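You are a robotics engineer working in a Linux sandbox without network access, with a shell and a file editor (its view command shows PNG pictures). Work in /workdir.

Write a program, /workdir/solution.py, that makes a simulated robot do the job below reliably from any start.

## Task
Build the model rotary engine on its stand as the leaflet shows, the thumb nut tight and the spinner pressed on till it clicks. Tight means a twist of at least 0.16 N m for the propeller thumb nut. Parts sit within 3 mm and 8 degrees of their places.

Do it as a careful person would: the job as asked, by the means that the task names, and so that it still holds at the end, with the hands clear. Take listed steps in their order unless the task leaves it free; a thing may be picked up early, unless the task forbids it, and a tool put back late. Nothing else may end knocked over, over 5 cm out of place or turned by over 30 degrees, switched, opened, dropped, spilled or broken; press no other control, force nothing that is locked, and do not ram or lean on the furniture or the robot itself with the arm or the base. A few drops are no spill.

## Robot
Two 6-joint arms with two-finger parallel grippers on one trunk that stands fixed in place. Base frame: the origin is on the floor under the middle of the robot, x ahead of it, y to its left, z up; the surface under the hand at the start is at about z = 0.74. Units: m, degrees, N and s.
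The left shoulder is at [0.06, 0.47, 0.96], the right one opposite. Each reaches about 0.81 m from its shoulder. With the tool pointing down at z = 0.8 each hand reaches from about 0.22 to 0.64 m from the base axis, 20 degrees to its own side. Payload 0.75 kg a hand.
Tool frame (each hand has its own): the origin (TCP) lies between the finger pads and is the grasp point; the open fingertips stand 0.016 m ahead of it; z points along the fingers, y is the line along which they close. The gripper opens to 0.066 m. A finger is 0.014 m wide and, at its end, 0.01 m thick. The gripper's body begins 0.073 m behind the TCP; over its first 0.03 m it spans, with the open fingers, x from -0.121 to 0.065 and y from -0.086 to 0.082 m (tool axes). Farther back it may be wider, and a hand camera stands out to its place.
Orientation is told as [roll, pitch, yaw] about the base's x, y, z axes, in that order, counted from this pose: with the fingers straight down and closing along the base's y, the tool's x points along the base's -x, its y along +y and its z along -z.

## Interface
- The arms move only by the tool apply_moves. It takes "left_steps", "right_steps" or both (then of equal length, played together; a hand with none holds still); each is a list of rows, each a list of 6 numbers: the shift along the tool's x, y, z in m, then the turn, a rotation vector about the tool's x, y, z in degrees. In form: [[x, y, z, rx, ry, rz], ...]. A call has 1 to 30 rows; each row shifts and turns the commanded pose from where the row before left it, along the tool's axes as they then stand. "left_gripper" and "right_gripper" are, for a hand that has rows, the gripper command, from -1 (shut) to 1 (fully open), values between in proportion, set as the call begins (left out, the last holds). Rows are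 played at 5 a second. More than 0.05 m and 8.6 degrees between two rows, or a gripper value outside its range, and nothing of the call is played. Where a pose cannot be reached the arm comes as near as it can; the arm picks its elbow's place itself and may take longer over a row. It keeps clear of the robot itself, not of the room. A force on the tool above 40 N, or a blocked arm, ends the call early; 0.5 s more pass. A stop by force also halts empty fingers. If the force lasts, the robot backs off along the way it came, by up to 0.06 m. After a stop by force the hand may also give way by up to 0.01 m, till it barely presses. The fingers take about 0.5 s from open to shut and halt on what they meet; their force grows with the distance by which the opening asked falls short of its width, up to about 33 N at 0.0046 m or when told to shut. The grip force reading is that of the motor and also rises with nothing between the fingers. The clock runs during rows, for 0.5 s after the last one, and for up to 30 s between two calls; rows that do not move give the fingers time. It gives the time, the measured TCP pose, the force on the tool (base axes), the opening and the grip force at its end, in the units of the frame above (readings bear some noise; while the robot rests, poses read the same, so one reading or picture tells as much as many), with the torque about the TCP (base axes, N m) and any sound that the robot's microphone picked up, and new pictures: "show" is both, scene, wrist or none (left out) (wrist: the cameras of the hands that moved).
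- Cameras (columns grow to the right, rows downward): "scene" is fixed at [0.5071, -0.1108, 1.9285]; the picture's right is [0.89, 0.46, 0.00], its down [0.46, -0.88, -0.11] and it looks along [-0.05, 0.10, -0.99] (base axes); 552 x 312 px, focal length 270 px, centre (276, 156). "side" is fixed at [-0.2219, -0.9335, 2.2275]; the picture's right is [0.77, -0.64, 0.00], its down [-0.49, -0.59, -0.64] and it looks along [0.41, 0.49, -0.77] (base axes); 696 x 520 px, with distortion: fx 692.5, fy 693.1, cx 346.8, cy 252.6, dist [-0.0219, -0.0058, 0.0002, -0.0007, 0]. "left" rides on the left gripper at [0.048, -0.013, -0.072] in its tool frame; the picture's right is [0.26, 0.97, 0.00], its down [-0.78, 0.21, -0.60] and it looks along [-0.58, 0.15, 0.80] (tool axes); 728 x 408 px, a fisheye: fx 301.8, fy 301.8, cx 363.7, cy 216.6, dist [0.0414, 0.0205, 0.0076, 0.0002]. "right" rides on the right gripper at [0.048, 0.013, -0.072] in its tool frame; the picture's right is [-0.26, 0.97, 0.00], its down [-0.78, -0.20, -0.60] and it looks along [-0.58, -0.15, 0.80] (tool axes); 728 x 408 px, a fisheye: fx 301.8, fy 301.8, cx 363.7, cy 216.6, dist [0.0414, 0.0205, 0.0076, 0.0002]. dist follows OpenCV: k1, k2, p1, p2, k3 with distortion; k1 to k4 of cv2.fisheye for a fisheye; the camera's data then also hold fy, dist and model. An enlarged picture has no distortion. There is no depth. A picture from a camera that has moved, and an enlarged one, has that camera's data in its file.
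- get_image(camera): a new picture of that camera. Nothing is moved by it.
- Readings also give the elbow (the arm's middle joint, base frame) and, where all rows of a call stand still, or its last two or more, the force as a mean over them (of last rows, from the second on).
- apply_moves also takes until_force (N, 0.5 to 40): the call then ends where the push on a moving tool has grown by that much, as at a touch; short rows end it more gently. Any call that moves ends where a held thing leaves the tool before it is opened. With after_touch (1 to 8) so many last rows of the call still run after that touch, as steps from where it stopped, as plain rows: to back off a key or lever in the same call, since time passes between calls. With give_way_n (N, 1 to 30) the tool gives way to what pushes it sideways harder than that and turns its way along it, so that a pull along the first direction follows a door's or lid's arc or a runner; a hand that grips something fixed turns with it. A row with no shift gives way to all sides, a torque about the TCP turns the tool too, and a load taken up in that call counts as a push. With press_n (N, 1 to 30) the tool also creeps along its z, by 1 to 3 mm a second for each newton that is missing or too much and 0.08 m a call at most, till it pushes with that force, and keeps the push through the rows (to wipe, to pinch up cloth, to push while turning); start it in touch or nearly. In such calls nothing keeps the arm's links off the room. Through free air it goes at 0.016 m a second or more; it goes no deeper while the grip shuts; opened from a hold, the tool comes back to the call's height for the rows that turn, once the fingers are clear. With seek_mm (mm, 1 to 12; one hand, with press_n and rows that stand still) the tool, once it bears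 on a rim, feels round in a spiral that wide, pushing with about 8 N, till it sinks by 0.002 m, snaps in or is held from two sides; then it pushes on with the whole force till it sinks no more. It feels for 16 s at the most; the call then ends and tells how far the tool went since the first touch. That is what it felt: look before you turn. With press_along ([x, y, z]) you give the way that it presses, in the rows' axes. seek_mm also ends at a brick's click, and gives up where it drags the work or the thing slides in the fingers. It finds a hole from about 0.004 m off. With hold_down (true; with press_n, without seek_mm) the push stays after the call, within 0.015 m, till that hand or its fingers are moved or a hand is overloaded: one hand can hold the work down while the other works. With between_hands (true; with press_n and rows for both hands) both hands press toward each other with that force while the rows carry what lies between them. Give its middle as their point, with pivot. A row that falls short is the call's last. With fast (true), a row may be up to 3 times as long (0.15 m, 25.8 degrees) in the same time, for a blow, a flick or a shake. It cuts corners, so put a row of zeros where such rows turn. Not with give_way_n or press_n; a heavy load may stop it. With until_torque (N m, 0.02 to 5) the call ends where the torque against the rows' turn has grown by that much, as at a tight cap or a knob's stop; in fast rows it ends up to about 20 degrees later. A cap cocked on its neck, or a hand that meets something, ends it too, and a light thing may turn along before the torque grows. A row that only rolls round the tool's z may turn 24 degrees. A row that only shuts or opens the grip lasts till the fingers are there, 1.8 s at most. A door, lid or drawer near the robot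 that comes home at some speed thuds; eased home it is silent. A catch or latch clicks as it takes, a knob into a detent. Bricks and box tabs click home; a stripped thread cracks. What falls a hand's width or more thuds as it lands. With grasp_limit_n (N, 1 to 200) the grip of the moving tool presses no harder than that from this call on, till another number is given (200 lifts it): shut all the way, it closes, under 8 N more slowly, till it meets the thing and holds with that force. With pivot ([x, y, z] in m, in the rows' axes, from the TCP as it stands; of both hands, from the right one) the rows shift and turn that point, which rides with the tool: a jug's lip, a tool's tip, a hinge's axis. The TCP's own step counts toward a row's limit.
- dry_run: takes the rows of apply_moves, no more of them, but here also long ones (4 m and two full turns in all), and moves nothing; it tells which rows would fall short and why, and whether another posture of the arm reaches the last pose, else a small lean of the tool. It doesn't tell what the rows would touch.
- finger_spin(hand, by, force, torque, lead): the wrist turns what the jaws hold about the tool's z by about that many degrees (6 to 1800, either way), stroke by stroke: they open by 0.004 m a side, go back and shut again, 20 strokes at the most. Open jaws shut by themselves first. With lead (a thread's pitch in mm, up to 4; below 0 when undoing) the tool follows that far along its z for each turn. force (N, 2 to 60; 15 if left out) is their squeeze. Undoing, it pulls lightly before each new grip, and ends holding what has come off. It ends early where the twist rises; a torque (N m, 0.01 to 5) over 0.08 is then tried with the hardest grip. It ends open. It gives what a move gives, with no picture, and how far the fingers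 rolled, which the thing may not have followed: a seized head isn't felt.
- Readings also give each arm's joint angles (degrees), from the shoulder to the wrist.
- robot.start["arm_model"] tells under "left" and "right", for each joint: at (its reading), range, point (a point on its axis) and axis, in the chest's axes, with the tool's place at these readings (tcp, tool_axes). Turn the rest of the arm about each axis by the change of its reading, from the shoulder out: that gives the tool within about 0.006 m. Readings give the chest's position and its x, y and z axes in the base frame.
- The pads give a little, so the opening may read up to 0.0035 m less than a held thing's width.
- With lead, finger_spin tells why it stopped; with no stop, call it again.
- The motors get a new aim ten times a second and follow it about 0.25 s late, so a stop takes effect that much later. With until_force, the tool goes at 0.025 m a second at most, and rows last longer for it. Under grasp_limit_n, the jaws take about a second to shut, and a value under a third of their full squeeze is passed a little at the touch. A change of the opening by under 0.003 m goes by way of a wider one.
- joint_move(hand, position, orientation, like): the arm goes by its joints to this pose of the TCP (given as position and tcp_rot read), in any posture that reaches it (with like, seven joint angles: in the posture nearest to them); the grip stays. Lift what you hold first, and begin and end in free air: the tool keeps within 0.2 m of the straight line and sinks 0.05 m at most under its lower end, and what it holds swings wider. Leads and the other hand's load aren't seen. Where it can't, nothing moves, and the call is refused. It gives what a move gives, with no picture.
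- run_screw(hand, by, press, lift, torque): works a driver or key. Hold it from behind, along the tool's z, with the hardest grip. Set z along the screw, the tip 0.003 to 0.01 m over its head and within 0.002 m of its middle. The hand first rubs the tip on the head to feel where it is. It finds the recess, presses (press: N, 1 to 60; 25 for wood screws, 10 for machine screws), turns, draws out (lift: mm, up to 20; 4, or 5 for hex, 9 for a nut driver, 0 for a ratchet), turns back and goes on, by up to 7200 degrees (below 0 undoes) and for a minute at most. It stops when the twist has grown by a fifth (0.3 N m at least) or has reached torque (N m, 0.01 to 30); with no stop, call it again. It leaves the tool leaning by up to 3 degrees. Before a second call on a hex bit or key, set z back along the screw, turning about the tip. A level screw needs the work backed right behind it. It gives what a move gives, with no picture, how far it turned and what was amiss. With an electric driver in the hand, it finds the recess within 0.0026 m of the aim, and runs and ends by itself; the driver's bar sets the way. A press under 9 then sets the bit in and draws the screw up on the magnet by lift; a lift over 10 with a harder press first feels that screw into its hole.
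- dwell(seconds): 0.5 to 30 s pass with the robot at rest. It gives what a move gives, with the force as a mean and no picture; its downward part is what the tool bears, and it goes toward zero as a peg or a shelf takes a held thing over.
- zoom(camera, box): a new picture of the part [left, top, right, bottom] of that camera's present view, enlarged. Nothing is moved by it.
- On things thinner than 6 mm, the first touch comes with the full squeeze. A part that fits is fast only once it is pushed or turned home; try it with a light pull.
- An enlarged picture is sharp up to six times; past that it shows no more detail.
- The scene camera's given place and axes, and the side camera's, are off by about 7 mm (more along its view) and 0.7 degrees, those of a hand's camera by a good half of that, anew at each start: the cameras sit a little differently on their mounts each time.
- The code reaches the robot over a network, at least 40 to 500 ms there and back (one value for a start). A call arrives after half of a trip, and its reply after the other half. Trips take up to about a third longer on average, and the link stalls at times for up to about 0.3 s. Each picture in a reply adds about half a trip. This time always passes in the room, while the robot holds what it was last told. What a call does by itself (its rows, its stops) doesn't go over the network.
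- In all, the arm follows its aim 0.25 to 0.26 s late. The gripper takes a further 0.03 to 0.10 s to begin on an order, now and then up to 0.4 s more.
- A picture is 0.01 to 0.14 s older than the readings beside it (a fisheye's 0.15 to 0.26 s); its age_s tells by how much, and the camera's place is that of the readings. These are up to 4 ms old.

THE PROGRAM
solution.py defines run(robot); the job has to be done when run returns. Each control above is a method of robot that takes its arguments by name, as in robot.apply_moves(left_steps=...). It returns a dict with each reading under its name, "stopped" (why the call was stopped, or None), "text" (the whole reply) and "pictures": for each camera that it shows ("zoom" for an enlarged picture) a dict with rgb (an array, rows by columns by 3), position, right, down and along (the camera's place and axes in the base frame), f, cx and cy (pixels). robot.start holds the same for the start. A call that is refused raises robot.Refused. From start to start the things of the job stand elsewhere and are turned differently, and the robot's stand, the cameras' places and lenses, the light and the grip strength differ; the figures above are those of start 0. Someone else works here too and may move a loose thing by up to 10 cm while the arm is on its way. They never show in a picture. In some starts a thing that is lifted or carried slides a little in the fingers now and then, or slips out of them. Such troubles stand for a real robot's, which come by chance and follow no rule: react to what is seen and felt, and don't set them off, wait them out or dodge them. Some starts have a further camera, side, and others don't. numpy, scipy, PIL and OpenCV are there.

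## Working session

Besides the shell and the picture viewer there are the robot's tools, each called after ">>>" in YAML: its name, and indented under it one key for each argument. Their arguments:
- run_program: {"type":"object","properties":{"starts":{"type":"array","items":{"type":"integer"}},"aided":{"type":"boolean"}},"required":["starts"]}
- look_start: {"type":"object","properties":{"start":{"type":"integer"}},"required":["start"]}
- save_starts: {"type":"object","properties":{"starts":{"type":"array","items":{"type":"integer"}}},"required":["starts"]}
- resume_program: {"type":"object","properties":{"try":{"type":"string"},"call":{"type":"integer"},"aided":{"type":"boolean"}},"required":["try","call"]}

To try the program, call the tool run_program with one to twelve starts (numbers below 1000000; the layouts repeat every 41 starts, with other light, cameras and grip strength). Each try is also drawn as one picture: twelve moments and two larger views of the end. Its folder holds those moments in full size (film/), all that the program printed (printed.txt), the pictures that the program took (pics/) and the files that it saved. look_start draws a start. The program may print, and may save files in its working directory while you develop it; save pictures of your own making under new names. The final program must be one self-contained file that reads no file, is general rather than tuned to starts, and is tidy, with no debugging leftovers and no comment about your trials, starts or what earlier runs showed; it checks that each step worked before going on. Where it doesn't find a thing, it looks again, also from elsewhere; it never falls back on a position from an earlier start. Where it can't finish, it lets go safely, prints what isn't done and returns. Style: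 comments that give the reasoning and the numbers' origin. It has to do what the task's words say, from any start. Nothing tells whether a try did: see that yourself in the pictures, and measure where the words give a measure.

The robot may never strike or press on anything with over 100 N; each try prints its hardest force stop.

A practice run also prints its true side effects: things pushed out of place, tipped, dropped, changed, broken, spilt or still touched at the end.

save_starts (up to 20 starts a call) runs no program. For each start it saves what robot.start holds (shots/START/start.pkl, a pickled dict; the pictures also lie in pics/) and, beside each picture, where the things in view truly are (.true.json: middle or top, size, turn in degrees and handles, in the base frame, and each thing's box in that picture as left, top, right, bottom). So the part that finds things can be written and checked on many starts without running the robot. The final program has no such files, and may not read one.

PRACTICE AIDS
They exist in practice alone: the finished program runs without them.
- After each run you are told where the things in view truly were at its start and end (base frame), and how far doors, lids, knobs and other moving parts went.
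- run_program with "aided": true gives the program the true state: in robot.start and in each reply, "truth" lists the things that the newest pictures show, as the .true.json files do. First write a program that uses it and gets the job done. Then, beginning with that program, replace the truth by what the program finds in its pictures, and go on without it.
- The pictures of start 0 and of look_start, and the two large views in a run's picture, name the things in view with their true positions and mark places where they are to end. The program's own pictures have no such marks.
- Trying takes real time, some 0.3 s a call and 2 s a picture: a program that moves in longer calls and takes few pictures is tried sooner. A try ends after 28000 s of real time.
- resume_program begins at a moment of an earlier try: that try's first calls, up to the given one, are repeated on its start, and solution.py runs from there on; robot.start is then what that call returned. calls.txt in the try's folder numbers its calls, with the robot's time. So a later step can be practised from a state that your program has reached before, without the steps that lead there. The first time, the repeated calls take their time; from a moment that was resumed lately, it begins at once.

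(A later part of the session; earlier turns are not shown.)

```bash
cd /workdir; cat src/i_plan.py src/h_bench.py
```

```text
from h_bench import *

# ---------------------------------------------------------------- keeping clear, and choosing grasps

HAND_CLOUDS = {side: Shape().add(body).add(fingers_shape(FULL_OPENING)).cloud(10 * MM) for side, body in BODIES.items()}
FINGER_CORNERS = np.concatenate([solid[3] for solid in FINGER.solids])
BODY_CORNERS = {side: np.concatenate([solid[3] for solid in body.solids]) for side, body in BODIES.items()}


class Space:
    """What an arm must keep clear of: the bench, the things on it, and maybe the other hand."""

    def __init__(self, bench, arm, without=(), other=None, more=()):
        self.bench, self.arm = bench, arm
        clouds = [thing.cloud() for thing in bench.things if thing not in without] + [bench.edge(), *more]
        self.points = np.concatenate(clouds + ([apply(other.tool(), HAND_CLOUDS[other.side])] if other else []))
        self.tree = cKDTree(self.points)

    def hand(self, T, opening):
        """The hand's clearance. Body and forearm are known less exactly than the fingers and get a margin."""
        local = apply(inv(T), self.points)
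        local = local[np.all(np.abs(local - [-0.03, 0, -0.1]) < [0.125, 0.11, 0.15], 1)]
        folded = np.c_[local[:, 0], np.abs(local[:, 1]) - opening / 2, local[:, 2]]
        fingers, body = fingertips(T, opening), apply(T, BODY_CORNERS[self.arm.side])
        wrist = apply(T, -0.2 * Z)
        forearm = wrist + np.outer([0, 0.05, 0.1], unit(self.arm.shoulder + 0.25 * Z - wrist))
        return min(FINGER.distances(folded).min(initial=0.03), self.bench.headroom(fingers).min(),
                   BODIES[self.arm.side].distances(local).min(initial=0.03) - 3 * MM,
                   self.bench.headroom(body).min() - 6 * MM, self.tree.query(forearm)[0].min() - 0.045,
                   norm((body - self.arm.shoulder)[:, :2]).min() - 0.11)

    def load(self, points):
        return min(self.tree.query(points, distance_upper_bound=0.05)[0].min(), self.bench.headroom(points).min())

    def route(self, goal, opening, load=None, margin=22 * MM):
        """Joint angles that swing the hand to a goal, lifted just enough over whatever stands between.

        load is the points of a held thing in the tool's frame.
        """
        arm = self.arm
        ends = arm.tool(), arm.tool(goal)
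        count = int(max(2, norm(gap(*ends)[:3]) / (15 * MM), np.abs(goal - arm.q).max() / (4 * DEG)))
        shares = np.linspace(0, 1, count + 1)
        swing = [arm.q + (goal - arm.q) * share for share in shares]
        poses = [arm.tool(q) for q in swing]
        heights, way = np.array([T[2, 3] for T in ends]), norm(gap(*ends)[:2])
        for T, share in zip(poses, shares):
            T[2, 3] = heights @ [1 - share, share]
            if load is not None:        # a part is carried low, so that it doesn't fall far if it slips
                T[2, 3] = min(T[2, 3], max(heights.min(), *(heights - 1.2 * way * np.array([share, 1 - share]))))

        def clearance(q):
            T = arm.tool(q)
            points = apply(T, TIP[None] if load is None else load)
            # Loose things may have been moved, so the route also stays above any of them, known or not.
            return min(self.hand(T, opening), self.load(points), points[:, 2].min() - 22 * MM)

        def lifted(i, lift):
            # What this much lift doesn't clear is the leaflet, so from there on the hand also draws back.
            return arm.toward(shifted(poses[i], min(lift, 0.22) * Z - max(lift - 0.22, 0) * X), swing[i])

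        # Near its ends a route need be no clearer than they are.
        places = np.array([T[:3, 3] for T in poses])
        needed = np.min([np.full(count + 1, margin)] + [clearance(swing[i]) - 2 * MM + 0.7 * norm(places - places[i])
                                                        for i in (0, -1)], 0)
        lifts, checked = np.zeros(count + 1), np.full(count + 1, -1.0)
        apart = np.abs(np.arange(count + 1) - np.arange(count + 1)[:, None])
        while np.any(lifts > checked + MM):
            for i in np.nonzero(lifts > checked + MM)[0]:
                while clearance(lifted(i, lifts[i])) < needed[i]:
                    lifts[i] += 15 * MM
                    if lifts[i] > 0.35:
                        raise Trouble('there is no free way for the %s hand' % arm.side)
                checked[i] = lifts[i]
            lifts = (lifts - 15 * MM * apart).max(1)
        # The arm trails its aim and cuts corners, so it rises a step early.
        lifts = np.maximum(lifts, (lifts - 15 * MM * np.maximum(apart - 1, 0)).max(1))
        rise, fall = (np.arange(0, lift, 20 * MM)[1:] for lift in lifts[[0, -1]])
        over = [lifted(i, lifts[i]) for i in range(count + 1)]
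        return ([lifted(0, lift) for lift in rise] + over[:1] * (2 if len(rise) else 1) + over[1:-1][1::2 if load is None else 1]
                + over[-1:] * (2 if len(fall) else 1) + [lifted(count, lift) for lift in fall[::-1]] + [goal])


def gripping(tip, axes):
    """The tool's pose with the middle of its fingertips at a point."""
    return pose(tip - axes @ TIP, axes)


def way_out(T):
    """The direction in which open fingers leave a thing: as near to straight up as their plane allows."""
    return unit(Z - T[:3, 1] * T[2, 1])


# Crankcase and cover are no narrower than the opening, so they are taken this far off their middle.
CHORDS = {CRANKCASE: 8 * MM, COVER: 2 * MM}
WIDTHS = {CYLINDER: 20.6 * MM, CRANKCASE: 64 * MM, COVER: 64 * MM}


def backing(kind, T, grasp):
    """At a chord the fingers have no room to spare, so they come down farther out, by this shift, and slide in."""
    return T[:3, :3] @ unit(apply(grasp, TIP) * [1, 1, 0]) * (17 * MM - CHORDS[kind]) if kind in CHORDS else 0 * Z


def width_of(kind):
    return WIDTHS.get(kind, 2 * kind.radius)


def opening_for(kind, laying=False):
    """How far the fingers open for a kind. Laying a cylinder down, a slanting hand has little room for its lower finger."""
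    return min(width_of(kind) + ((4 if laying else 8) if kind is CYLINDER else 11) * MM, FULL_OPENING)


@functools.cache
def grasps_of(kind):
    """All ways to hold a kind, as tool poses in its frame: before the fingers shut, and after. And their costs."""
    found = []
    if kind is CYLINDER:
        for along, depth, pitch, aside, flip in itertools.product((30, 40, 24), (5.5, 3), np.arange(-45, 46, 7.5),
                                                                  np.arange(-135, 136, 7.5), (0, np.pi)):
            R = turn(X * aside * DEG) @ turn(Y * pitch * DEG) @ HAND_DOWN @ turn(Z * flip)
            T, off = gripping((X * along + R[:, 2] * depth) * MM, R), wrap(aside, 45)
            if abs(off) < 20:       # the barrel has eight sides, and rolls till the pads lie on two of them
                found.append((T, spun(-X * off * DEG) @ T, (along != 30) + (depth < 5) + (pitch / 35) ** 2 + (off / 8) ** 2))
    else:
        # The fingertips stay above spokes; beside the thin washer they go as low as its pedestal lets them.
        clear = {INTAKE: 7, PUSH_RODS: 4.5, WASHER: -1.8, NUT: 4.5}.get(kind, 1.5) * MM
        # Seen from a flat of the nine-sided parts, the flanks at the chord are within 10 degrees of parallel.
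        yaws = NINTHS + np.pi if kind in CHORDS else np.arange(0, 360, 10) * DEG
        yaws = yaws[np.abs(np.cos(yaws)) > 0.85] if kind is PROPELLER else yaws      # well clear of the blades
        below = -np.arange(6, 36, 3)[:, None] * MM * Z
        for yaw, pitch, flip, higher in itertools.product(yaws, np.arange(0, 51, 5) * DEG, (0, np.pi), (0, 2.7 * MM)):
            R = turn(Z * yaw) @ turn(-Y * pitch) @ HAND_DOWN @ turn(Z * flip)
            ahead = -CHORDS[kind] - TIP_WIDTH / 2 * np.cos(pitch) if kind in CHORDS else 6 * MM * np.sin(pitch)
            T = gripping(ahead * radial(yaw) + Z * (clear + higher + TIP_WIDTH / 2 * np.sin(pitch)), R)
            # The hand's own camera should see the shaft past a pipe or a blade.
            hidden = kind.sketch.hides(below, apply(T, EYE), 3 * MM).mean() if kind in (INTAKE, PROPELLER) else 0
            found.append((T, T, (pitch / (45 * DEG)) ** 2 + 0.5 * (flip > 0) + 2 * (higher > 0) + hidden))
    return tuple(map(np.array, zip(*found)))


class Goal:
    """Where a thing may be let go, what that choice costs, and from how high it comes down to there.

    seat is where it then comes to rest. A goal on the bench has the arm and grasp that are to take it on, if any.
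    """

    def __init__(self, T, cost=0.0, rise=30 * MM, seat=None, on_bench=False, then=None):
        self.pose, self.cost, self.rise, self.seat = T, cost, rise, T if seat is None else seat
        self.on_bench, self.then = on_bench, then


Move = collections.namedtuple('Move', 'cost arm grasp goal')


def crossing(arm, poses):
    """A cost for a hand that leans toward the other arm, whose camera is to watch from there."""
    toward_other = unit((arm.shoulder * [1, -1, 1] - poses[..., :3, 3])[..., :2])
    return (np.maximum(-np.sum(poses[..., :2, 2] * toward_other, -1) - 0.1, 0) / 0.2) ** 2


def slant(poses, most=0.45):
    """A cost for fingers that close on a slant above the bench, where the lower one has no room."""
    sine = np.abs(poses[..., 2, 1])
    return np.where((sine < most) & (poses[..., 2, 2] < -0.4), (sine / 0.35) ** 2, np.inf)


def fingertips(T, opening):
    tips = FINGER_CORNERS + Y * opening / 2
    return apply(T, np.r_[tips, tips * [1, -1, 1]])


def choose(bench, arms, thing, goals, held=None, picking=True, limit=30.0):
    """The cheapest move of a thing to a goal with both ends in reach and clear; None if there is none.

    held is the grasp already made, if any; picking False leaves aside how the thing lies now.
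    """
    kind = thing.kind
    open_grasps, grasps, costs = grasps_of(kind) if held is None else (held[None], held[None], np.zeros(1))
    if kind is CYLINDER and not picking and held is None:
        costs = costs + 2 * np.abs(lean_of(grasps)) / (45 * DEG)        # it would have to be rolled on the mat first
    picking, options = picking and held is None, []
    costs = costs + bench.whim * np.random.default_rng(bench.setbacks).random(len(costs))
    for a, arm in enumerate(arms):
        first = costs + (arm.strain(thing.pose @ open_grasps) + slant(thing.pose @ open_grasps) if picking else 0)
        usable = np.nonzero(first < limit)[0]
        for m, goal in enumerate(goals):
            places = goal.pose @ grasps[usable]
            total = first[usable] + goal.cost + (slant(places, 0.6) if goal.on_bench else crossing(arm, places))
            keep = total < limit
            places, total = places[keep], total[keep] + arm.strain(places[keep])
            places[:, 2, 3] += goal.rise
            total += arm.strain(places)
            options.append(np.c_[total, np.tile([a, m], (len(total), 1)), usable[keep]][total < limit])
    options = np.concatenate(options + [np.zeros((0, 4))])
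    # Of the thing itself, only spokes and blades are in the hand's way.
    outer = thing.cloud()[(norm(kind.cloud[:, :2]) > kind.radius + 5 * MM) & (kind is not CYLINDER)]
    spaces, known = {arm: Space(bench, arm, [thing], more=[outer] * picking) for arm in bench.arms}, {}

    def room(arm, place, grasp, rise=0, laying=False):
        """The hand's least clearance on its way to a grasp, as far as that matters."""
        T, opening = place @ grasp, opening_for(kind, laying)
        key = arm, rise, tuple(np.round(T[:3].ravel(), 3))
        if key not in known:
            known[key] = np.inf
            for by in (0 * Z, *(backing(kind, place, grasp) + np.outer([0, 12, 30], MM * way_out(T)))[kind not in CHORDS:],
                       *np.outer(np.arange(1, 4) / 3, rise * Z)[:3 * bool(rise)]):
                if known[key] > -2 * MM:
                    known[key] = min(known[key], spaces[arm].hand(shifted(T, by), opening))
        return known[key]

    best = None
    for cost, *index in options[np.argsort(options[:, 0])]:
        if best and cost >= best.cost or len(known) > 3000:
            break
        arm, goal, number = arms[int(index[0])], copy.copy(goals[int(index[1])]), int(index[2])
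        if (picking and room(arm, thing.pose, open_grasps[number]) < 0.5 * MM
                or goal.then and room(goal.then.arm, goal.seat, goal.then.grasp) < 0.5 * MM):
            continue
        if goal.on_bench:       # a slanting hand lets go a little above the mat, for its lower finger's sake
            fall = max(0.6 * MM - fingertips(goal.pose @ grasps[number], opening_for(kind, True))[:, 2].min(), 0)
            goal.pose, cost = shifted(goal.pose, Z * fall), cost + fall / (2 * MM)
        left = room(arm, goal.pose, grasps[number], goal.rise, goal.on_bench)
        if left > (0.3 * MM if held is None else -1.5 * MM):
            # The grasp will turn out a little otherwise than planned, so a close fit at the model costs more.
            cost += 0 if goal.on_bench else 1.5 * max(2.5 - left / MM, 0)
            if best is None or cost < best.cost:
                best = Move(cost, arm, open_grasps[number], goal)
    if best: log('  choose', kind.name, best.arm.side, 'cost %.1f' % best.cost, 'lean %.0f' % (lean_of(best.grasp) / DEG) * (kind is CYLINDER), 'z', best.grasp[:3, 2], 'tip', np.round(apply(best.grasp, TIP) / MM), 'at', np.round(best.goal.pose[:3, 3] / MM), 'roll %.0f' % (roll_of(best.goal.pose) / DEG), len(known), level=1 + (not picking and held is None or limit == 8))  #dev
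    return best


def roll_of(T):
    """How far a lying cylinder is rolled from having its post up."""
    return np.arctan2(T[..., 2, 1], T[..., 2, 2])


def spots(bench, thing, wanted=(), count=200):
    """Goals on free parts of the mat, the cheaper the nearer they bring a thing to one of the moves wanted."""
    kind = thing.kind
    others = cKDTree(np.concatenate([other.cloud()[:, :2] for other in bench.things if other is not thing]))
    x, y = np.meshgrid(*[np.arange(0.025 - size, size - 0.02, 0.02) for size in MAT_SIZE / 2])
    places = bench.middle + np.c_[x.ravel(), y.ravel(), 0 * x.ravel()]
    # Spokes and blades may overhang the mat, but not the hub.
    hub = 28 * MM if kind is CYLINDER else kind.radius
    places = places[(others.query(places[:, :2])[0] > min(kind.radius, 20 * MM) + 15 * MM) & bench.on_mat(places, hub + 4 * MM)]
    outline = kind.cloud[np.unique(np.floor(kind.cloud[:, :2] / (6 * MM)), axis=0, return_index=True)[1]] - kind.middle
    poses, costs = [], []
    # A cylinder rests on any flat of its eight-sided barrel.
    for roll in np.arange(-90, 91, 45) * DEG if kind is CYLINDER else [0]:
        for yaw in np.arange(0, 360, 30 if kind.fold < 2 else 15) * DEG:
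            R = turn(Z * yaw) @ turn(X * roll)
            points = places[:, None] + outline @ R.T + Z * (kind.height if kind is CYLINDER else kind.height / 2)
            room = others.query(points[..., :2], distance_upper_bound=0.04)[0].min(1).clip(0, 0.04)
            free = (room > 8 * MM) & (bench.headroom(points + 10 * MM * (X + Z)).min(1) > 0)
            for place, gap_left in zip(places[free], room[free]):
                poses.append(pose(place - R @ kind.middle + Z * (kind.height if kind is CYLINDER else kind.height / 2), R))
                costs.append(2 * (1 - gap_left / 0.04) ** 2 + 2 * norm(place - thing.middle))
    if not poses:
        return []
    poses, costs = np.array(poses), np.array(costs)
    direct = np.array([move.arm.strain(poses @ move.grasp) + slant(poses @ move.grasp) for move in wanted] or [0 * costs])
    onward = direct + np.array([[move.cost] for move in wanted] or 0)
    if wanted:
        # Where one step is not enough, the other hand's side needs another, and so does each 45 degrees of roll.
        onward = np.minimum(onward, [move.cost + 10 + 8 * (kind is CYLINDER) * np.abs(roll_of(poses) + lean_of(move.grasp)) / (45 * DEG)
                                     + 10 * np.maximum(norm((poses[:, :3, 3] - move.arm.shoulder)[:, :2]) - 0.5, 0) for move in wanted])
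    costs = costs + onward.min(0)
    # Each roll and each stretch of the mat keeps its share, since the cheapest may be out of the first arm's reach.
    groups = np.round(roll_of(poses) / (45 * DEG)) * 100 + np.floor((poses[:, 1, 3] - bench.middle[1]) / 0.11)
    rank = np.zeros(len(poses))
    for group in np.unique(groups):
        members = np.nonzero(groups == group)[0]
        rank[members[np.argsort(costs[members])]] = np.arange(len(members))
    goals = []
    for i in np.argsort(costs + 1.5 * rank)[:count]:
        next_move = np.argmin(onward[:, i])
        then = wanted[next_move] if wanted and direct[next_move, i] < 10 else None
        # A cylinder that is let go less than half way to the next flat rolls onto this one by itself.
        for short in (0, -13, 13) if kind is CYLINDER else (0,):
            goals.append(Goal(shifted(poses[i] @ spun(X * short * DEG), 0.5 * MM * Z), costs[i] + abs(short) / 13, 25 * MM, poses[i], True, then))
    return goals


def lean_of(grasp):
    """How far a grasp is rolled about a cylinder's axis."""
    return np.arctan2(grasp[..., 1, 2], -grasp[..., 2, 2])


def seats_on_shaft(stand, kind):
    """The places of a disc. Where the hand would meet the shaft, it may slide the last bit by itself."""
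    goals = []
    for yaw in NINTHS[::3] if kind.fold == 3 else np.arange(0, 360, 10) * DEG:
        seat = stand.pose @ pose(Z * kind.seat, turn(Z * yaw))
        for slide in np.array([0, 4, 8, 16, 28]) * MM:
            if slide < 5 * MM or kind.seat + slide < (ROD_TOP - 15) * MM:
                goals.append(Goal(shifted(seat, Z * slide), slide / (5 * MM), (SHAFT_TOP + 12) * MM - kind.seat - slide, seat))
    return goals


def slot_pose(crankcase, slot):
    """A cylinder's place: its flange in the middle of the slot's play, and on the slot's floor."""
    return crankcase @ spun(Z * NINTHS[slot]) @ pose(np.array([25.05, 0, 12]) * MM)


def slot_goal(crankcase, slot):
    return Goal(slot_pose(crankcase.pose, slot), 0, 24 * MM)


def slot_order(bench, arms, crankcase):
    """The order in which to fill the slots: a hand that must lean sideways needs the slot on that side still empty."""
    model, spare = [thing for thing in bench.things if thing.placed], Thing(CYLINDER, pose(Z), None)

    @functools.cache
    def cost(slot, before, after):
        if not (before and after) and cost(slot, True, True) < 1.5:
            return cost(slot, True, True)
        trial = copy.copy(bench)
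        trial.things = model + [Thing(CYLINDER, slot_pose(crankcase.pose, (slot + step) % 9), None)
                                for step, filled in ((-1, before), (1, after), (-2, before), (2, after)) if filled]
        move = choose(trial, arms, spare, [slot_goal(crankcase, slot)], picking=False)
        return move.cost if move else 100

    # later[i] says that slot i comes after slot i - 1; round the circle they can't all agree.
    later = min((later for later in itertools.product((False, True), repeat=9) if 0 < sum(later) < 9),
                key=lambda later: sum(cost(i, later[i], not later[(i + 1) % 9]) for i in range(9)))
    order = []
    while len(order) < 9:
        ready = [i for i in range(9) if i not in order and (not later[i] or (i - 1) % 9 in order)
                 and (later[(i + 1) % 9] or (i + 1) % 9 in order)]
        order.append(max(ready, key=lambda i: cost(i, True, True)))
    log('slots', [(i, round(heading(slot_pose(crankcase.pose, i)) / DEG), round(cost(i, later[i], not later[(i + 1) % 9]), 1)) for i in order])  #dev
    return order
from g_find import *

# ---------------------------------------------------------------- what lies on the bench

# The most telling kinds come first, so that what they explain is not taken for something else.
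KIT = {STAND: 1, RING: 1, INTAKE: 1, PROPELLER: 1, PUSH_RODS: 1, CRANKCASE: 1, COVER: 1, BOSS: 1, CYLINDER: 9,
       NUT: 1, WASHER: 1, SPINNER: 1, PEDESTAL: 3, PEG: 12}


class Bench:
    """The mat, the leaflet behind it, and the things found."""

    def __init__(self, middle, arms=()):
        self.middle, self.arms = middle, arms
        self.things = []
        self.setbacks = 0       # how often the present step has gone wrong
        self.leaflet = (-np.inf, np.inf)        # its ends along y

    @property
    def whim(self):
        """After a setback the costs of the grasps are shuffled by this much, so that another one gets its turn."""
        return 1.0 * self.setbacks

    def on_mat(self, point, margin=0.0):
        return np.all(np.abs(point - self.middle)[..., :2] < MAT_SIZE / 2 - margin, -1)

    def edge(self):
        """Points along the mat's edge, which a finger may meet with its flank."""
        corners = self.middle + np.c_[MAT_SIZE / 2 * [[1, 1], [1, -1], [-1, -1], [-1, 1]], np.zeros(4)]
        return np.concatenate([np.linspace(a, b, int(norm(b - a) / (3 * MM))) for a, b in zip(corners, np.roll(corners, 1, 0))])

    def measure(self, views):
        """Finds the mat's edges and the leaflet's ends."""
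        def profile(points, test):      # how much of each row of points passes, where any view shows it
            passed, shown = np.zeros((2, len(points)))
            for view in views:
                flat = points.reshape(-1, 3)
                valid = shows(view, flat) & (unit(view.pose[:3, 3] - flat)[:, 2] > 0.6)
                passed += (valid & test(view, colours_at(view, flat))).reshape(len(points), -1).sum(1)
                shown += valid.reshape(len(points), -1).sum(1)
            return passed / np.maximum(shown, 1)

        steps = np.arange(-30, 31) * MM
        for axis in (0, 1):
            out, along = np.eye(3)[axis], np.linspace(-0.45, 0.45, 60)[:, None] * MAT_SIZE[1 - axis] * np.eye(3)[1 - axis]
            green = [profile(self.middle + (steps[:, None, None] + sign * MAT_SIZE[axis] / 2) * out + along,
                             lambda view, rgb: is_mat(rgb)) - 0.4 for sign in (-1, 1)]
            self.middle = self.middle + out * steps[np.argmax(np.cumsum(green[1] - green[0]))]
        y = self.middle[1] + np.arange(-0.5, 0.5, 0.01)
        strip = y[:, None, None] * Y + (self.middle[0] + MAT_SIZE[0] / 2 + np.arange(40, 76, 3)[:, None] * MM) * X
        paper = np.convolve(profile(strip, lambda view, rgb: likeness(view, rgb, 'paper') > 0.3), np.ones(3) / 3, 'same')
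        total = np.r_[0, np.cumsum(paper - 0.25)]
        first, last = np.unravel_index(np.argmax(np.triu(total - total[:, None])), (len(total),) * 2)
        if last - first > 15:
            self.leaflet = (y[first] - 0.015, y[last - 1] + 0.015)

    def floor(self, points, margin=-3 * MM):
        return np.where(self.on_mat(points, margin), 0.0, TABLE)

    def headroom(self, points):
        """How far points are from mat, table and leaflet, which begins 15 mm behind the mat and leans by 28 degrees."""
        x, y, z = np.moveaxis(points, -1, 0)
        before = self.middle[0] + MAT_SIZE[0] / 2 + 12 * MM + 0.48 * z - x
        return np.minimum(z - self.floor(points), np.max([before, self.leaflet[0] - y, y - self.leaflet[1], z - 0.28], 0))

    def all(self, kind):
        return [thing for thing in self.things if thing.kind is kind]

    def loose(self, kind=None):
        return [thing for thing in self.things
                if not thing.placed and thing.kind not in (PEG, PEDESTAL) and kind in (None, thing.kind)]

    def lying_on(self, thing):
        """A loose thing that reaches over this one, if any does."""
        own = thing.cloud()
        below = cKDTree(own[:, :2])
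        for other in self.loose():
            points = other.cloud()
            points = points[below.query(points[:, :2], distance_upper_bound=2 * MM)[0] < 2 * MM]
            if other is not thing and len(points) > 12:
                under = own[cKDTree(points[:, :2]).query(own[:, :2], distance_upper_bound=3 * MM)[0] < 3 * MM]
                if points[:, 2].mean() > under[:, 2].mean():
                    return other
        return None

    def nearest_to(self, thing, within=30 * MM):
        """The loose thing that comes nearest to this one, if any is near enough to hinder a hand."""
        own = cKDTree(thing.cloud())
        gaps = {other: own.query(other.cloud())[0].min() for other in self.loose() if other is not thing}
        return min((other for other in gaps if gaps[other] < within), key=gaps.get, default=None)

    def plans(self, views):
        """Parts lie on the mat or just beside it; what lies farther off belongs to other work."""
        edge = MAT_SIZE / 2 + 0.09
        return [Plan(view, self.middle[:2] - edge, self.middle[:2] + edge) for view in views]

    def explained(self, point, kind):
        """Whether a thing already found lies at this place."""
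        for thing in self.things:
            local = apply(inv(thing.pose), point)
            if thing.kind is CYLINDER:
                if norm(local[:2] - [np.clip(local[0], 0, 55 * MM), 0]) < 13 * MM or norm(point - thing.middle) < 15 * MM:
                    return True
            elif thing.kind not in (PEG, PEDESTAL) or kind in (PEG, PEDESTAL):
                if norm((point - thing.middle)[:2]) < thing.kind.radius + min(kind.radius, 10 * MM) / 2:
                    return True
        return False

    def search(self, views, kinds=KIT):
        """Adds what the views show of the kinds that are not complete yet. Returns the things added."""
        plans, added = self.plans(views), []
        for kind in kinds:
            wanted = KIT[kind] - len(self.all(kind))
            if wanted <= 0:
                continue
            fits, tried = [], []
            for score, eye, ray, angle in sorted((p for plan in plans for p in plan.peaks(kind, 0.25)), key=lambda p: -p[0]):
                point = eye + ray
                if (not self.on_mat(point, -0.055) or self.headroom(point) < 0 or self.explained(point, kind)
                        or any(norm(point - p) < max(kind.radius, 16 * MM) for p in tried)):
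                    continue
                tried.append(point)
                chosen = best_views(views, point, 30 * MM if kind is CYLINDER else kind.radius)
                floors = [0] + [TABLE] * (not self.on_mat(point, 10 * MM)) + [9 * MM] * (kind in (PROPELLER, WASHER, NUT))
                if chosen:
                    thing = identify(kind, chosen, eye, ray, angle, floors)
                    fits.append((thing.share * (1 if kind is CYLINDER else thing.colour_match(chosen)), thing))
                if sum(merit > 0.55 for merit, _ in fits) >= wanted or len(tried) >= wanted + 4:
                    break
            for merit, thing in sorted(fits, key=lambda fit: -fit[0]):
                if merit > 0.3 and len(self.all(kind)) < KIT[kind] and not self.explained(thing.middle, kind):
                    thing.merit = merit
                    self.things.append(thing)
                    added.append(thing)
        return added
```

```bash
cd /workdir; cat src/k_build.py; cat dev_solution.py dev3.py
```

```text
from j_hands import *

# ---------------------------------------------------------------- building the engine

SEATED = 1.8 * MM       # well within the 3 mm that are asked for
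Pending = collections.namedtuple('Pending', 'thing on_reference reference rise')


class Builder(Hands):

    def __init__(self, robot):
        super().__init__(robot)
        self.slots = None       # the order in which the crankcase's slots are filled
        self.pending = None     # the part that has been brought to the model, but isn't known to be seated yet

    def on_axis(self, height):
        return apply(self.stand.pose, Z * height * MM)

    def above(self, T):
        """How far the held thing is above a pose."""
        return self.carried().pose[2, 3] - T[2, 3]

    def look_at_grip(self):
        return self.find_grip([self.holder.zoom_on(extent(self.carried(), 10 * MM))])

    # ---- into a slot or onto the shaft

    def line_up(self, at, reference, focus, anchor, within):
        """Holds the thing just above its way in, measuring and correcting till the pictures agree.

        at gives the thing's pose at a height above that, by the model's place as last seen.
        """
        arm, before, unseen = self.holder, None, 0
        for _ in range(4):
            seen = self.relate(reference, focus, anchor)
            unseen += not seen
            if unseen > 2:
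                raise Trouble('the %s and the %s do not show together' % (self.held.kind.name, reference.kind.name))
            T = self.tool_for(at(4))
            arm.settle(T, within, 2 * MM, 0.8 * DEG)
            self.check(arm)
            log(' over', gap(at(0), self.carried().pose) / U, seen, level=1)  #dev
            if seen and before is not None and norm(gap(before, T) / np.r_[[1 * MM] * 3, [1.5 * DEG] * 3]) < 1:
                return
            before = T

    def enter(self, at, end, reference, focus, depth, doubt):
        """Lowers the held thing so many millimetres into its way in to an end pose, and makes sure that it went.

        What lands on a rim either holds the hand up or tips between the fingers, which only a picture tells.
        The other hand's camera is unsure along its line of sight, by doubt, so further tries vary the aim that way.
        """
        arm, anchor, kind = self.holder, reference.pose, self.held.kind
        sight = unit((self.other(arm).camera()[:3, 3] - focus.mean(0)) * [1, 1, 0])
        self.take_bearings(arm)
        for tries, aside in enumerate(np.array([0, 1, -1, 0, 2, -2])[:, None] * doubt * sight):
            def aim(height):
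                return shifted(at(height), aside)

            self.line_up(aim, reference, focus, anchor, 0.45 * MM)
            self.guide = at(0)
            if kind is CYLINDER:        # the slot leaves 0.4 mm a side and has no chamfer, so the flange feels for it
                arm.sink(self.tool_for(aim(-1)), 2.4 * MM, 0.7 * MM)
                arm.stir(self.tool_for(aim(-3)), 1.3 * MM, heading(at(0)) + np.pi + tries)
            arm.sink(self.tool_for(aim(-depth)), (0.4 * depth + 0.8) * MM, 0.7 * MM)
            self.check(arm)
            felt = gap(at(0), self.carried().pose) / U  #dev
            self.look_at_grip()
            log(' entry', felt[:3], 'seen', gap(at(0), self.carried().pose) / U)  #dev
            if self.above(at(0)) < -0.55 * depth * MM:
                return
            arm.follow(arm.line(self.tool_for(at(8)), 4 * MM) or [arm.q], still=2)
            T = self.tool_for(end)
            if arm.solve(T, 0) is None or Space(self.bench, arm, [self.held]).hand(T, opening_for(kind)) < -2 * MM:
                raise Trouble('the %s has shifted too far in the fingers' % kind.name)
        raise Trouble('the %s does not find its way in' % kind.name)

    def slide_down(self, T):
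        """Takes the held thing down what guides it to a pose, and rocks it a little where it sticks."""
        arm = self.holder
        for _ in range(3):
            stalls = 0
            while self.above(T) > 0.7 * MM and stalls < 3:
                left = self.above(T)
                # A push that is held back must not turn sideways, or friction wedges the part on its guide.
                push = -Z * (0.5 + min(left / (8 * MM), 1.5) + 1.5 * stalls)
                low = shifted(T, Z * max(left - (2 if stalls else 7) * MM, 0))
                rocks = np.array([[1, 0, 2], [0, 1, -2], [-1, 0, 2], [0, -1, -2]] * bool(stalls) + [[0, 0, 0]]) * 0.8 * DEG * stalls
                arm.follow([arm.toward(self.tool_for(nudged(low, np.r_[0, 0, 0, rock])), arm.q) for rock in rocks.repeat(2, 0)], push=push)
                self.check(arm)
                stalls = stalls + 1 if left - self.above(T) < 0.3 * min(left, 8 * MM) else 0
                log('   slide', gap(T, self.carried().pose) / U, stalls, level=1)  #dev
            self.look_at_grip()
            log(' down', gap(T, self.carried().pose) / U)  #dev
            if self.above(T) < SEATED:
                return

    def thread(self, goal, depth=8, reference=None):
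        """Threads the held disc onto the shaft, or the mounting ring onto the rods. Returns the goal's pose.

        reference is the part that shows where the shaft is, if that is not the stand itself.
        """
        arm, kind, on_stand = self.holder, self.held.kind, inv(self.stand.pose) @ goal.pose
        entry = ROD_TOP if kind is RING else SHAFT_TOP

        def at(height):
            return self.stand.pose @ pose(Z * (entry + height) * MM, on_stand[:3, :3])

        self.go(arm, self.tool_for(at(SHAFT_TOP + 14 - entry)))
        self.pending = Pending(self.held, pose(Z * kind.seat, on_stand[:3, :3]), self.stand, SHAFT_TOP * MM - kind.seat)
        focus = np.array([self.on_axis(entry - drop) for drop in range(0, 32, 2)])
        self.watch(arm, focus, [self.tool_for(at(4)), self.tool_for(goal.pose)], kind.sketch)
        if kind is RING:
            self.guide = at(0)
            arm.follow(arm.line(self.tool_for(at(14)), 8 * MM) or [arm.q], learn=True, still=2)
        self.enter(at, goal.pose, reference or self.stand, focus, depth, 1 * MM)
        return self.stand.pose @ on_stand

    def bring_disc(self, kind):
        goal = self.fetch(kind, next(iter(self.bench.loose(kind)), None), seats_on_shaft(self.stand, kind))
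        T = self.thread(goal)
        self.slide_down(T)
        self.let_go(shifted(T, Z * (kind.seat - T[2, 3])))

    def best_cylinder(self, goal):
        """The loose cylinder that is easiest to bring to a slot, as far as is known."""
        loose, best = self.bench.loose(CYLINDER), None
        for thing in loose:
            move = choose(self.bench, self.arms, thing, [goal], limit=best[0] - 0.3 if best else 8)
            best = (move.cost, thing) if move else best
        if best:
            return best[1]
        wanted = choose(self.bench, self.arms, Thing(CYLINDER, pose(Z), None), [goal], picking=False)
        return min(loose, key=lambda thing: norm(thing.middle - (wanted.arm.shoulder if wanted else 0)), default=None)

    def bring_cylinder(self, slot):
        case = self.bench.all(CRANKCASE)[0]
        goal = slot_goal(case, slot)
        self.fetch(CYLINDER, self.best_cylinder(goal), [goal])
        arm = self.holder

        def at(height):     # the slots are 16 mm deep
            return shifted(slot_pose(case.pose, slot), (16 + height) * MM * Z)

        self.go(arm, self.tool_for(at(12)))
        self.pending = Pending(self.held, slot_pose(np.eye(4), slot), case, 18 * MM)
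        flange = apply(at(0), np.array([[x, y, z] for x in (-1, 6) for y in (-7, 0, 7) for z in (-7, 2, 12)]) * MM)
        self.watch(arm, flange, [self.tool_for(at(4)), self.tool_for(at(-16))])
        self.enter(at, at(-16), case, extent(case, 2 * MM), 4, 0.25 * MM)
        self.slide_down(at(-16))
        self.let_go(at(-16))

    # ---- making sure

    def find_placed(self, at_once):
        """Looks for the pending part at its seat or somewhat above, and notes it there if it shows.

        at_once begins with the cameras where they are.
        """
        thing, reference, rise = self.pending.thing, self.pending.reference, self.pending.rise
        seat, fit = self.seat(), Thing(thing.kind, thing.pose, None)
        about = reference.middle if thing.kind is CYLINDER else self.on_axis(SHAFT_TOP - 10)
        points = np.concatenate([extent(Thing(thing.kind, shifted(seat, Z * up), None), 8 * MM) for up in (0, rise)] + [[about + Z * 15 * MM]])
        for near in (True, False)[not at_once:]:
            views = [arm.zoom_on(points) for arm in self.arms] if near else self.look_round(points)
            for view in views:
                self.align(view, reference, about, [(thing.kind.sketch, seat)])
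            others, fits = [self.occluders(view, thing) for view in views], []
            for up in np.arange(0, rise + 3 * MM, 6 * MM) if views else ():
                fit = Thing(thing.kind, shifted(seat, Z * up), None)
                fit.slide_to_fit(views, others, Z[None], 3 * MM)
                fits.append((fit.seen(views, width=0.7 * MM, others=others) + 0.05 * (up == 0), up, fit))
            if fits:
                fit = max(fits)[2]
                for reach in (2 * MM, 1 * MM):
                    fit.spread = spread_of(0.7 * MM, np.array([1.5, 1.5, 2]) * DEG)
                    shares = [fit.measure(view, reach, hiding) for view, hiding in zip(views, others)]
                log(' placed', gap(seat, fit.pose) / U, np.array(shares))  #dev
                for view in views: show('placed', view, fit)  #dev
                height = fit.pose[2, 3] - seat[2, 3]
                # It takes better evidence to grasp a part again than to leave it be.
                if max(shares) > 0.42 and (height < SEATED or not near or min(shares) > 0.42):
                    thing.pose, thing.placed = fit.pose if height > SEATED else seat, True
                    return

    def seat(self):
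        return self.pending.reference.pose @ self.pending.on_reference

    def seat_again(self):
        """Takes hold of a part that has stuck on its way down, and slides it on."""
        thing, seat = self.pending.thing, self.seat()
        goals = [Goal(shifted(seat, Z * slide * MM), slide / 2, 0) for slide in (0, 4, 8, 16, 28)
                 if slide * MM < thing.pose[2, 3] - seat[2, 3] - 1 * MM]
        move = choose(self.bench, self.arms, thing, goals)
        if move is None:
            raise Trouble('the %s has stuck where no hand can take it' % thing.kind.name)
        self.grasp(move.arm, thing, move.grasp)
        self.guide = seat
        self.look_at_grip()
        self.slide_down(move.goal.pose)
        self.let_go(seat)

    def deliver(self, bring, *arguments):
        """Brings a part to the model, unless an earlier try or a slip has left it there. Returns the part."""
        if self.pending:
            self.find_placed(False)
        if not (self.pending and self.pending.thing.placed):
            self.pending = None
            bring(*arguments)
            self.find_placed(True)
            if not self.pending.thing.placed:
                raise Trouble('the %s is not on the model' % self.pending.thing.kind.name)
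        return self.pending.thing

    def fit(self, bring, *arguments):
        """Brings a part to the model and sees to it that it is seated."""
        thing = self.deliver(bring, *arguments)
        for tries in itertools.count():
            if thing.pose[2, 3] - self.seat()[2, 3] < SEATED:
                break
            if tries == 2:
                raise Trouble('the %s does not go down to its seat' % thing.kind.name)
            self.seat_again()
            self.find_placed(False)
        self.pending = None

    def attempt(self, step, *arguments):
        """Does a step, and after a mishap begins it anew."""
        self.bench.setbacks = 0
        for mishaps in itertools.count():
            try:
                if mishaps:
                    self.pending = None if self.holder and not self.slipped() else self.pending
                    self.recover()
                    self.find_stand()
                return step(*arguments)
            except (Trouble, self.robot.Refused) as trouble:
                log('TROUBLE', trouble)  #dev
                self.bench.setbacks += 1
                if mishaps == 5:
                    raise
import sys; sys.path.insert(0,'/workdir')
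from dev3 import *
import l_top, dev3
l_top.save=save
@guarded
def run(robot):
    HOOKS['log']=dev3._log; HOOKS['show']=dev3._show; l_top.print=lambda *a:(dev3._log(*a),print(*a))
    ST['robot']=Proxy(robot); l_top.run(ST['robot'])
"""dev harness: logging, overlays, checkpoints"""
import sys,os,pickle,time,traceback,glob; sys.path.insert(0,'/workdir/src'); sys.path.insert(0,'/workdir')
from dev2 import *
import a_geom
exec('from %s import *'%sorted(glob.glob('/workdir/src/?_*.py'))[-1].split('/')[-1][:-3])
KINDS={k.name:k for k in KIT}
def _kind(n): return KINDS[n]
Kind.__reduce__=lambda self:(_kind,(self.name,))
class Proxy:
    def __init__(s,r,n=0): s._r=r; s.n=n; s.Refused=r.Refused; s.start=r.start; s.clock=0; s.last=None
    def __getattr__(s,k):
        f=getattr(s._r,k)
        def g(**a):
            s.n+=1; o=f(**a); s.clock=o.get('clock',s.clock); s.last=o
            if k in('apply_moves','joint_move','dwell','finger_spin'):
                snd=[l for l in o['text'].split('\n') if 'sound' in l.lower() or 'heard' in l.lower()]
                if snd or o.get('stopped'): _log('    !!',snd,o.get('stopped') or '')
            return o
        return g
ST={}
def _log(*a,level=0):
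    r=ST.get('robot'); P('%d|%d|%d'%(level,r.n if r else 0,r.clock if r else 0),*a)
def _show(tag,v,*things):
    d=View.__new__(View); d.__dict__.update({k:x for k,x in v.__dict__.items() if k not in('fingers','blind')})
    keep(d,tag,things=[(t.kind.name,t.pose.copy()) for t in things],call=ST['robot'].n); _log('  pic',len(LOG)-1,tag,level=2)
def save(job,name):
    r=job.robot; job.robot=None
    for a in job.arms: a.robot=None
    pickle.dump((job,r.n),open('ck_%s.pkl'%name,'wb')); job.robot=r
    for a in job.arms: a.robot=r
    _log('== checkpoint',name,r.n,'cpu %.0f'%time.process_time(),'rss',__import__('resource').getrusage(0).ru_maxrss//1024)
def begin(robot,cls,ck=None):
    HOOKS['log']=_log; HOOKS['show']=_show
    if ck:
        job,n=pickle.load(open(ck,'rb')); job.__class__=cls; r=Proxy(robot,n); job.robot=r
        for a in job.arms: a.robot=r
    else: r=Proxy(robot); job=cls(r)
    ST['robot']=r; return job
def guarded(f):
    def run(robot):
        try: f(robot)
        except Exception: _log(traceback.format_exc()); print(traceback.format_exc()[-300:])
    return run
```

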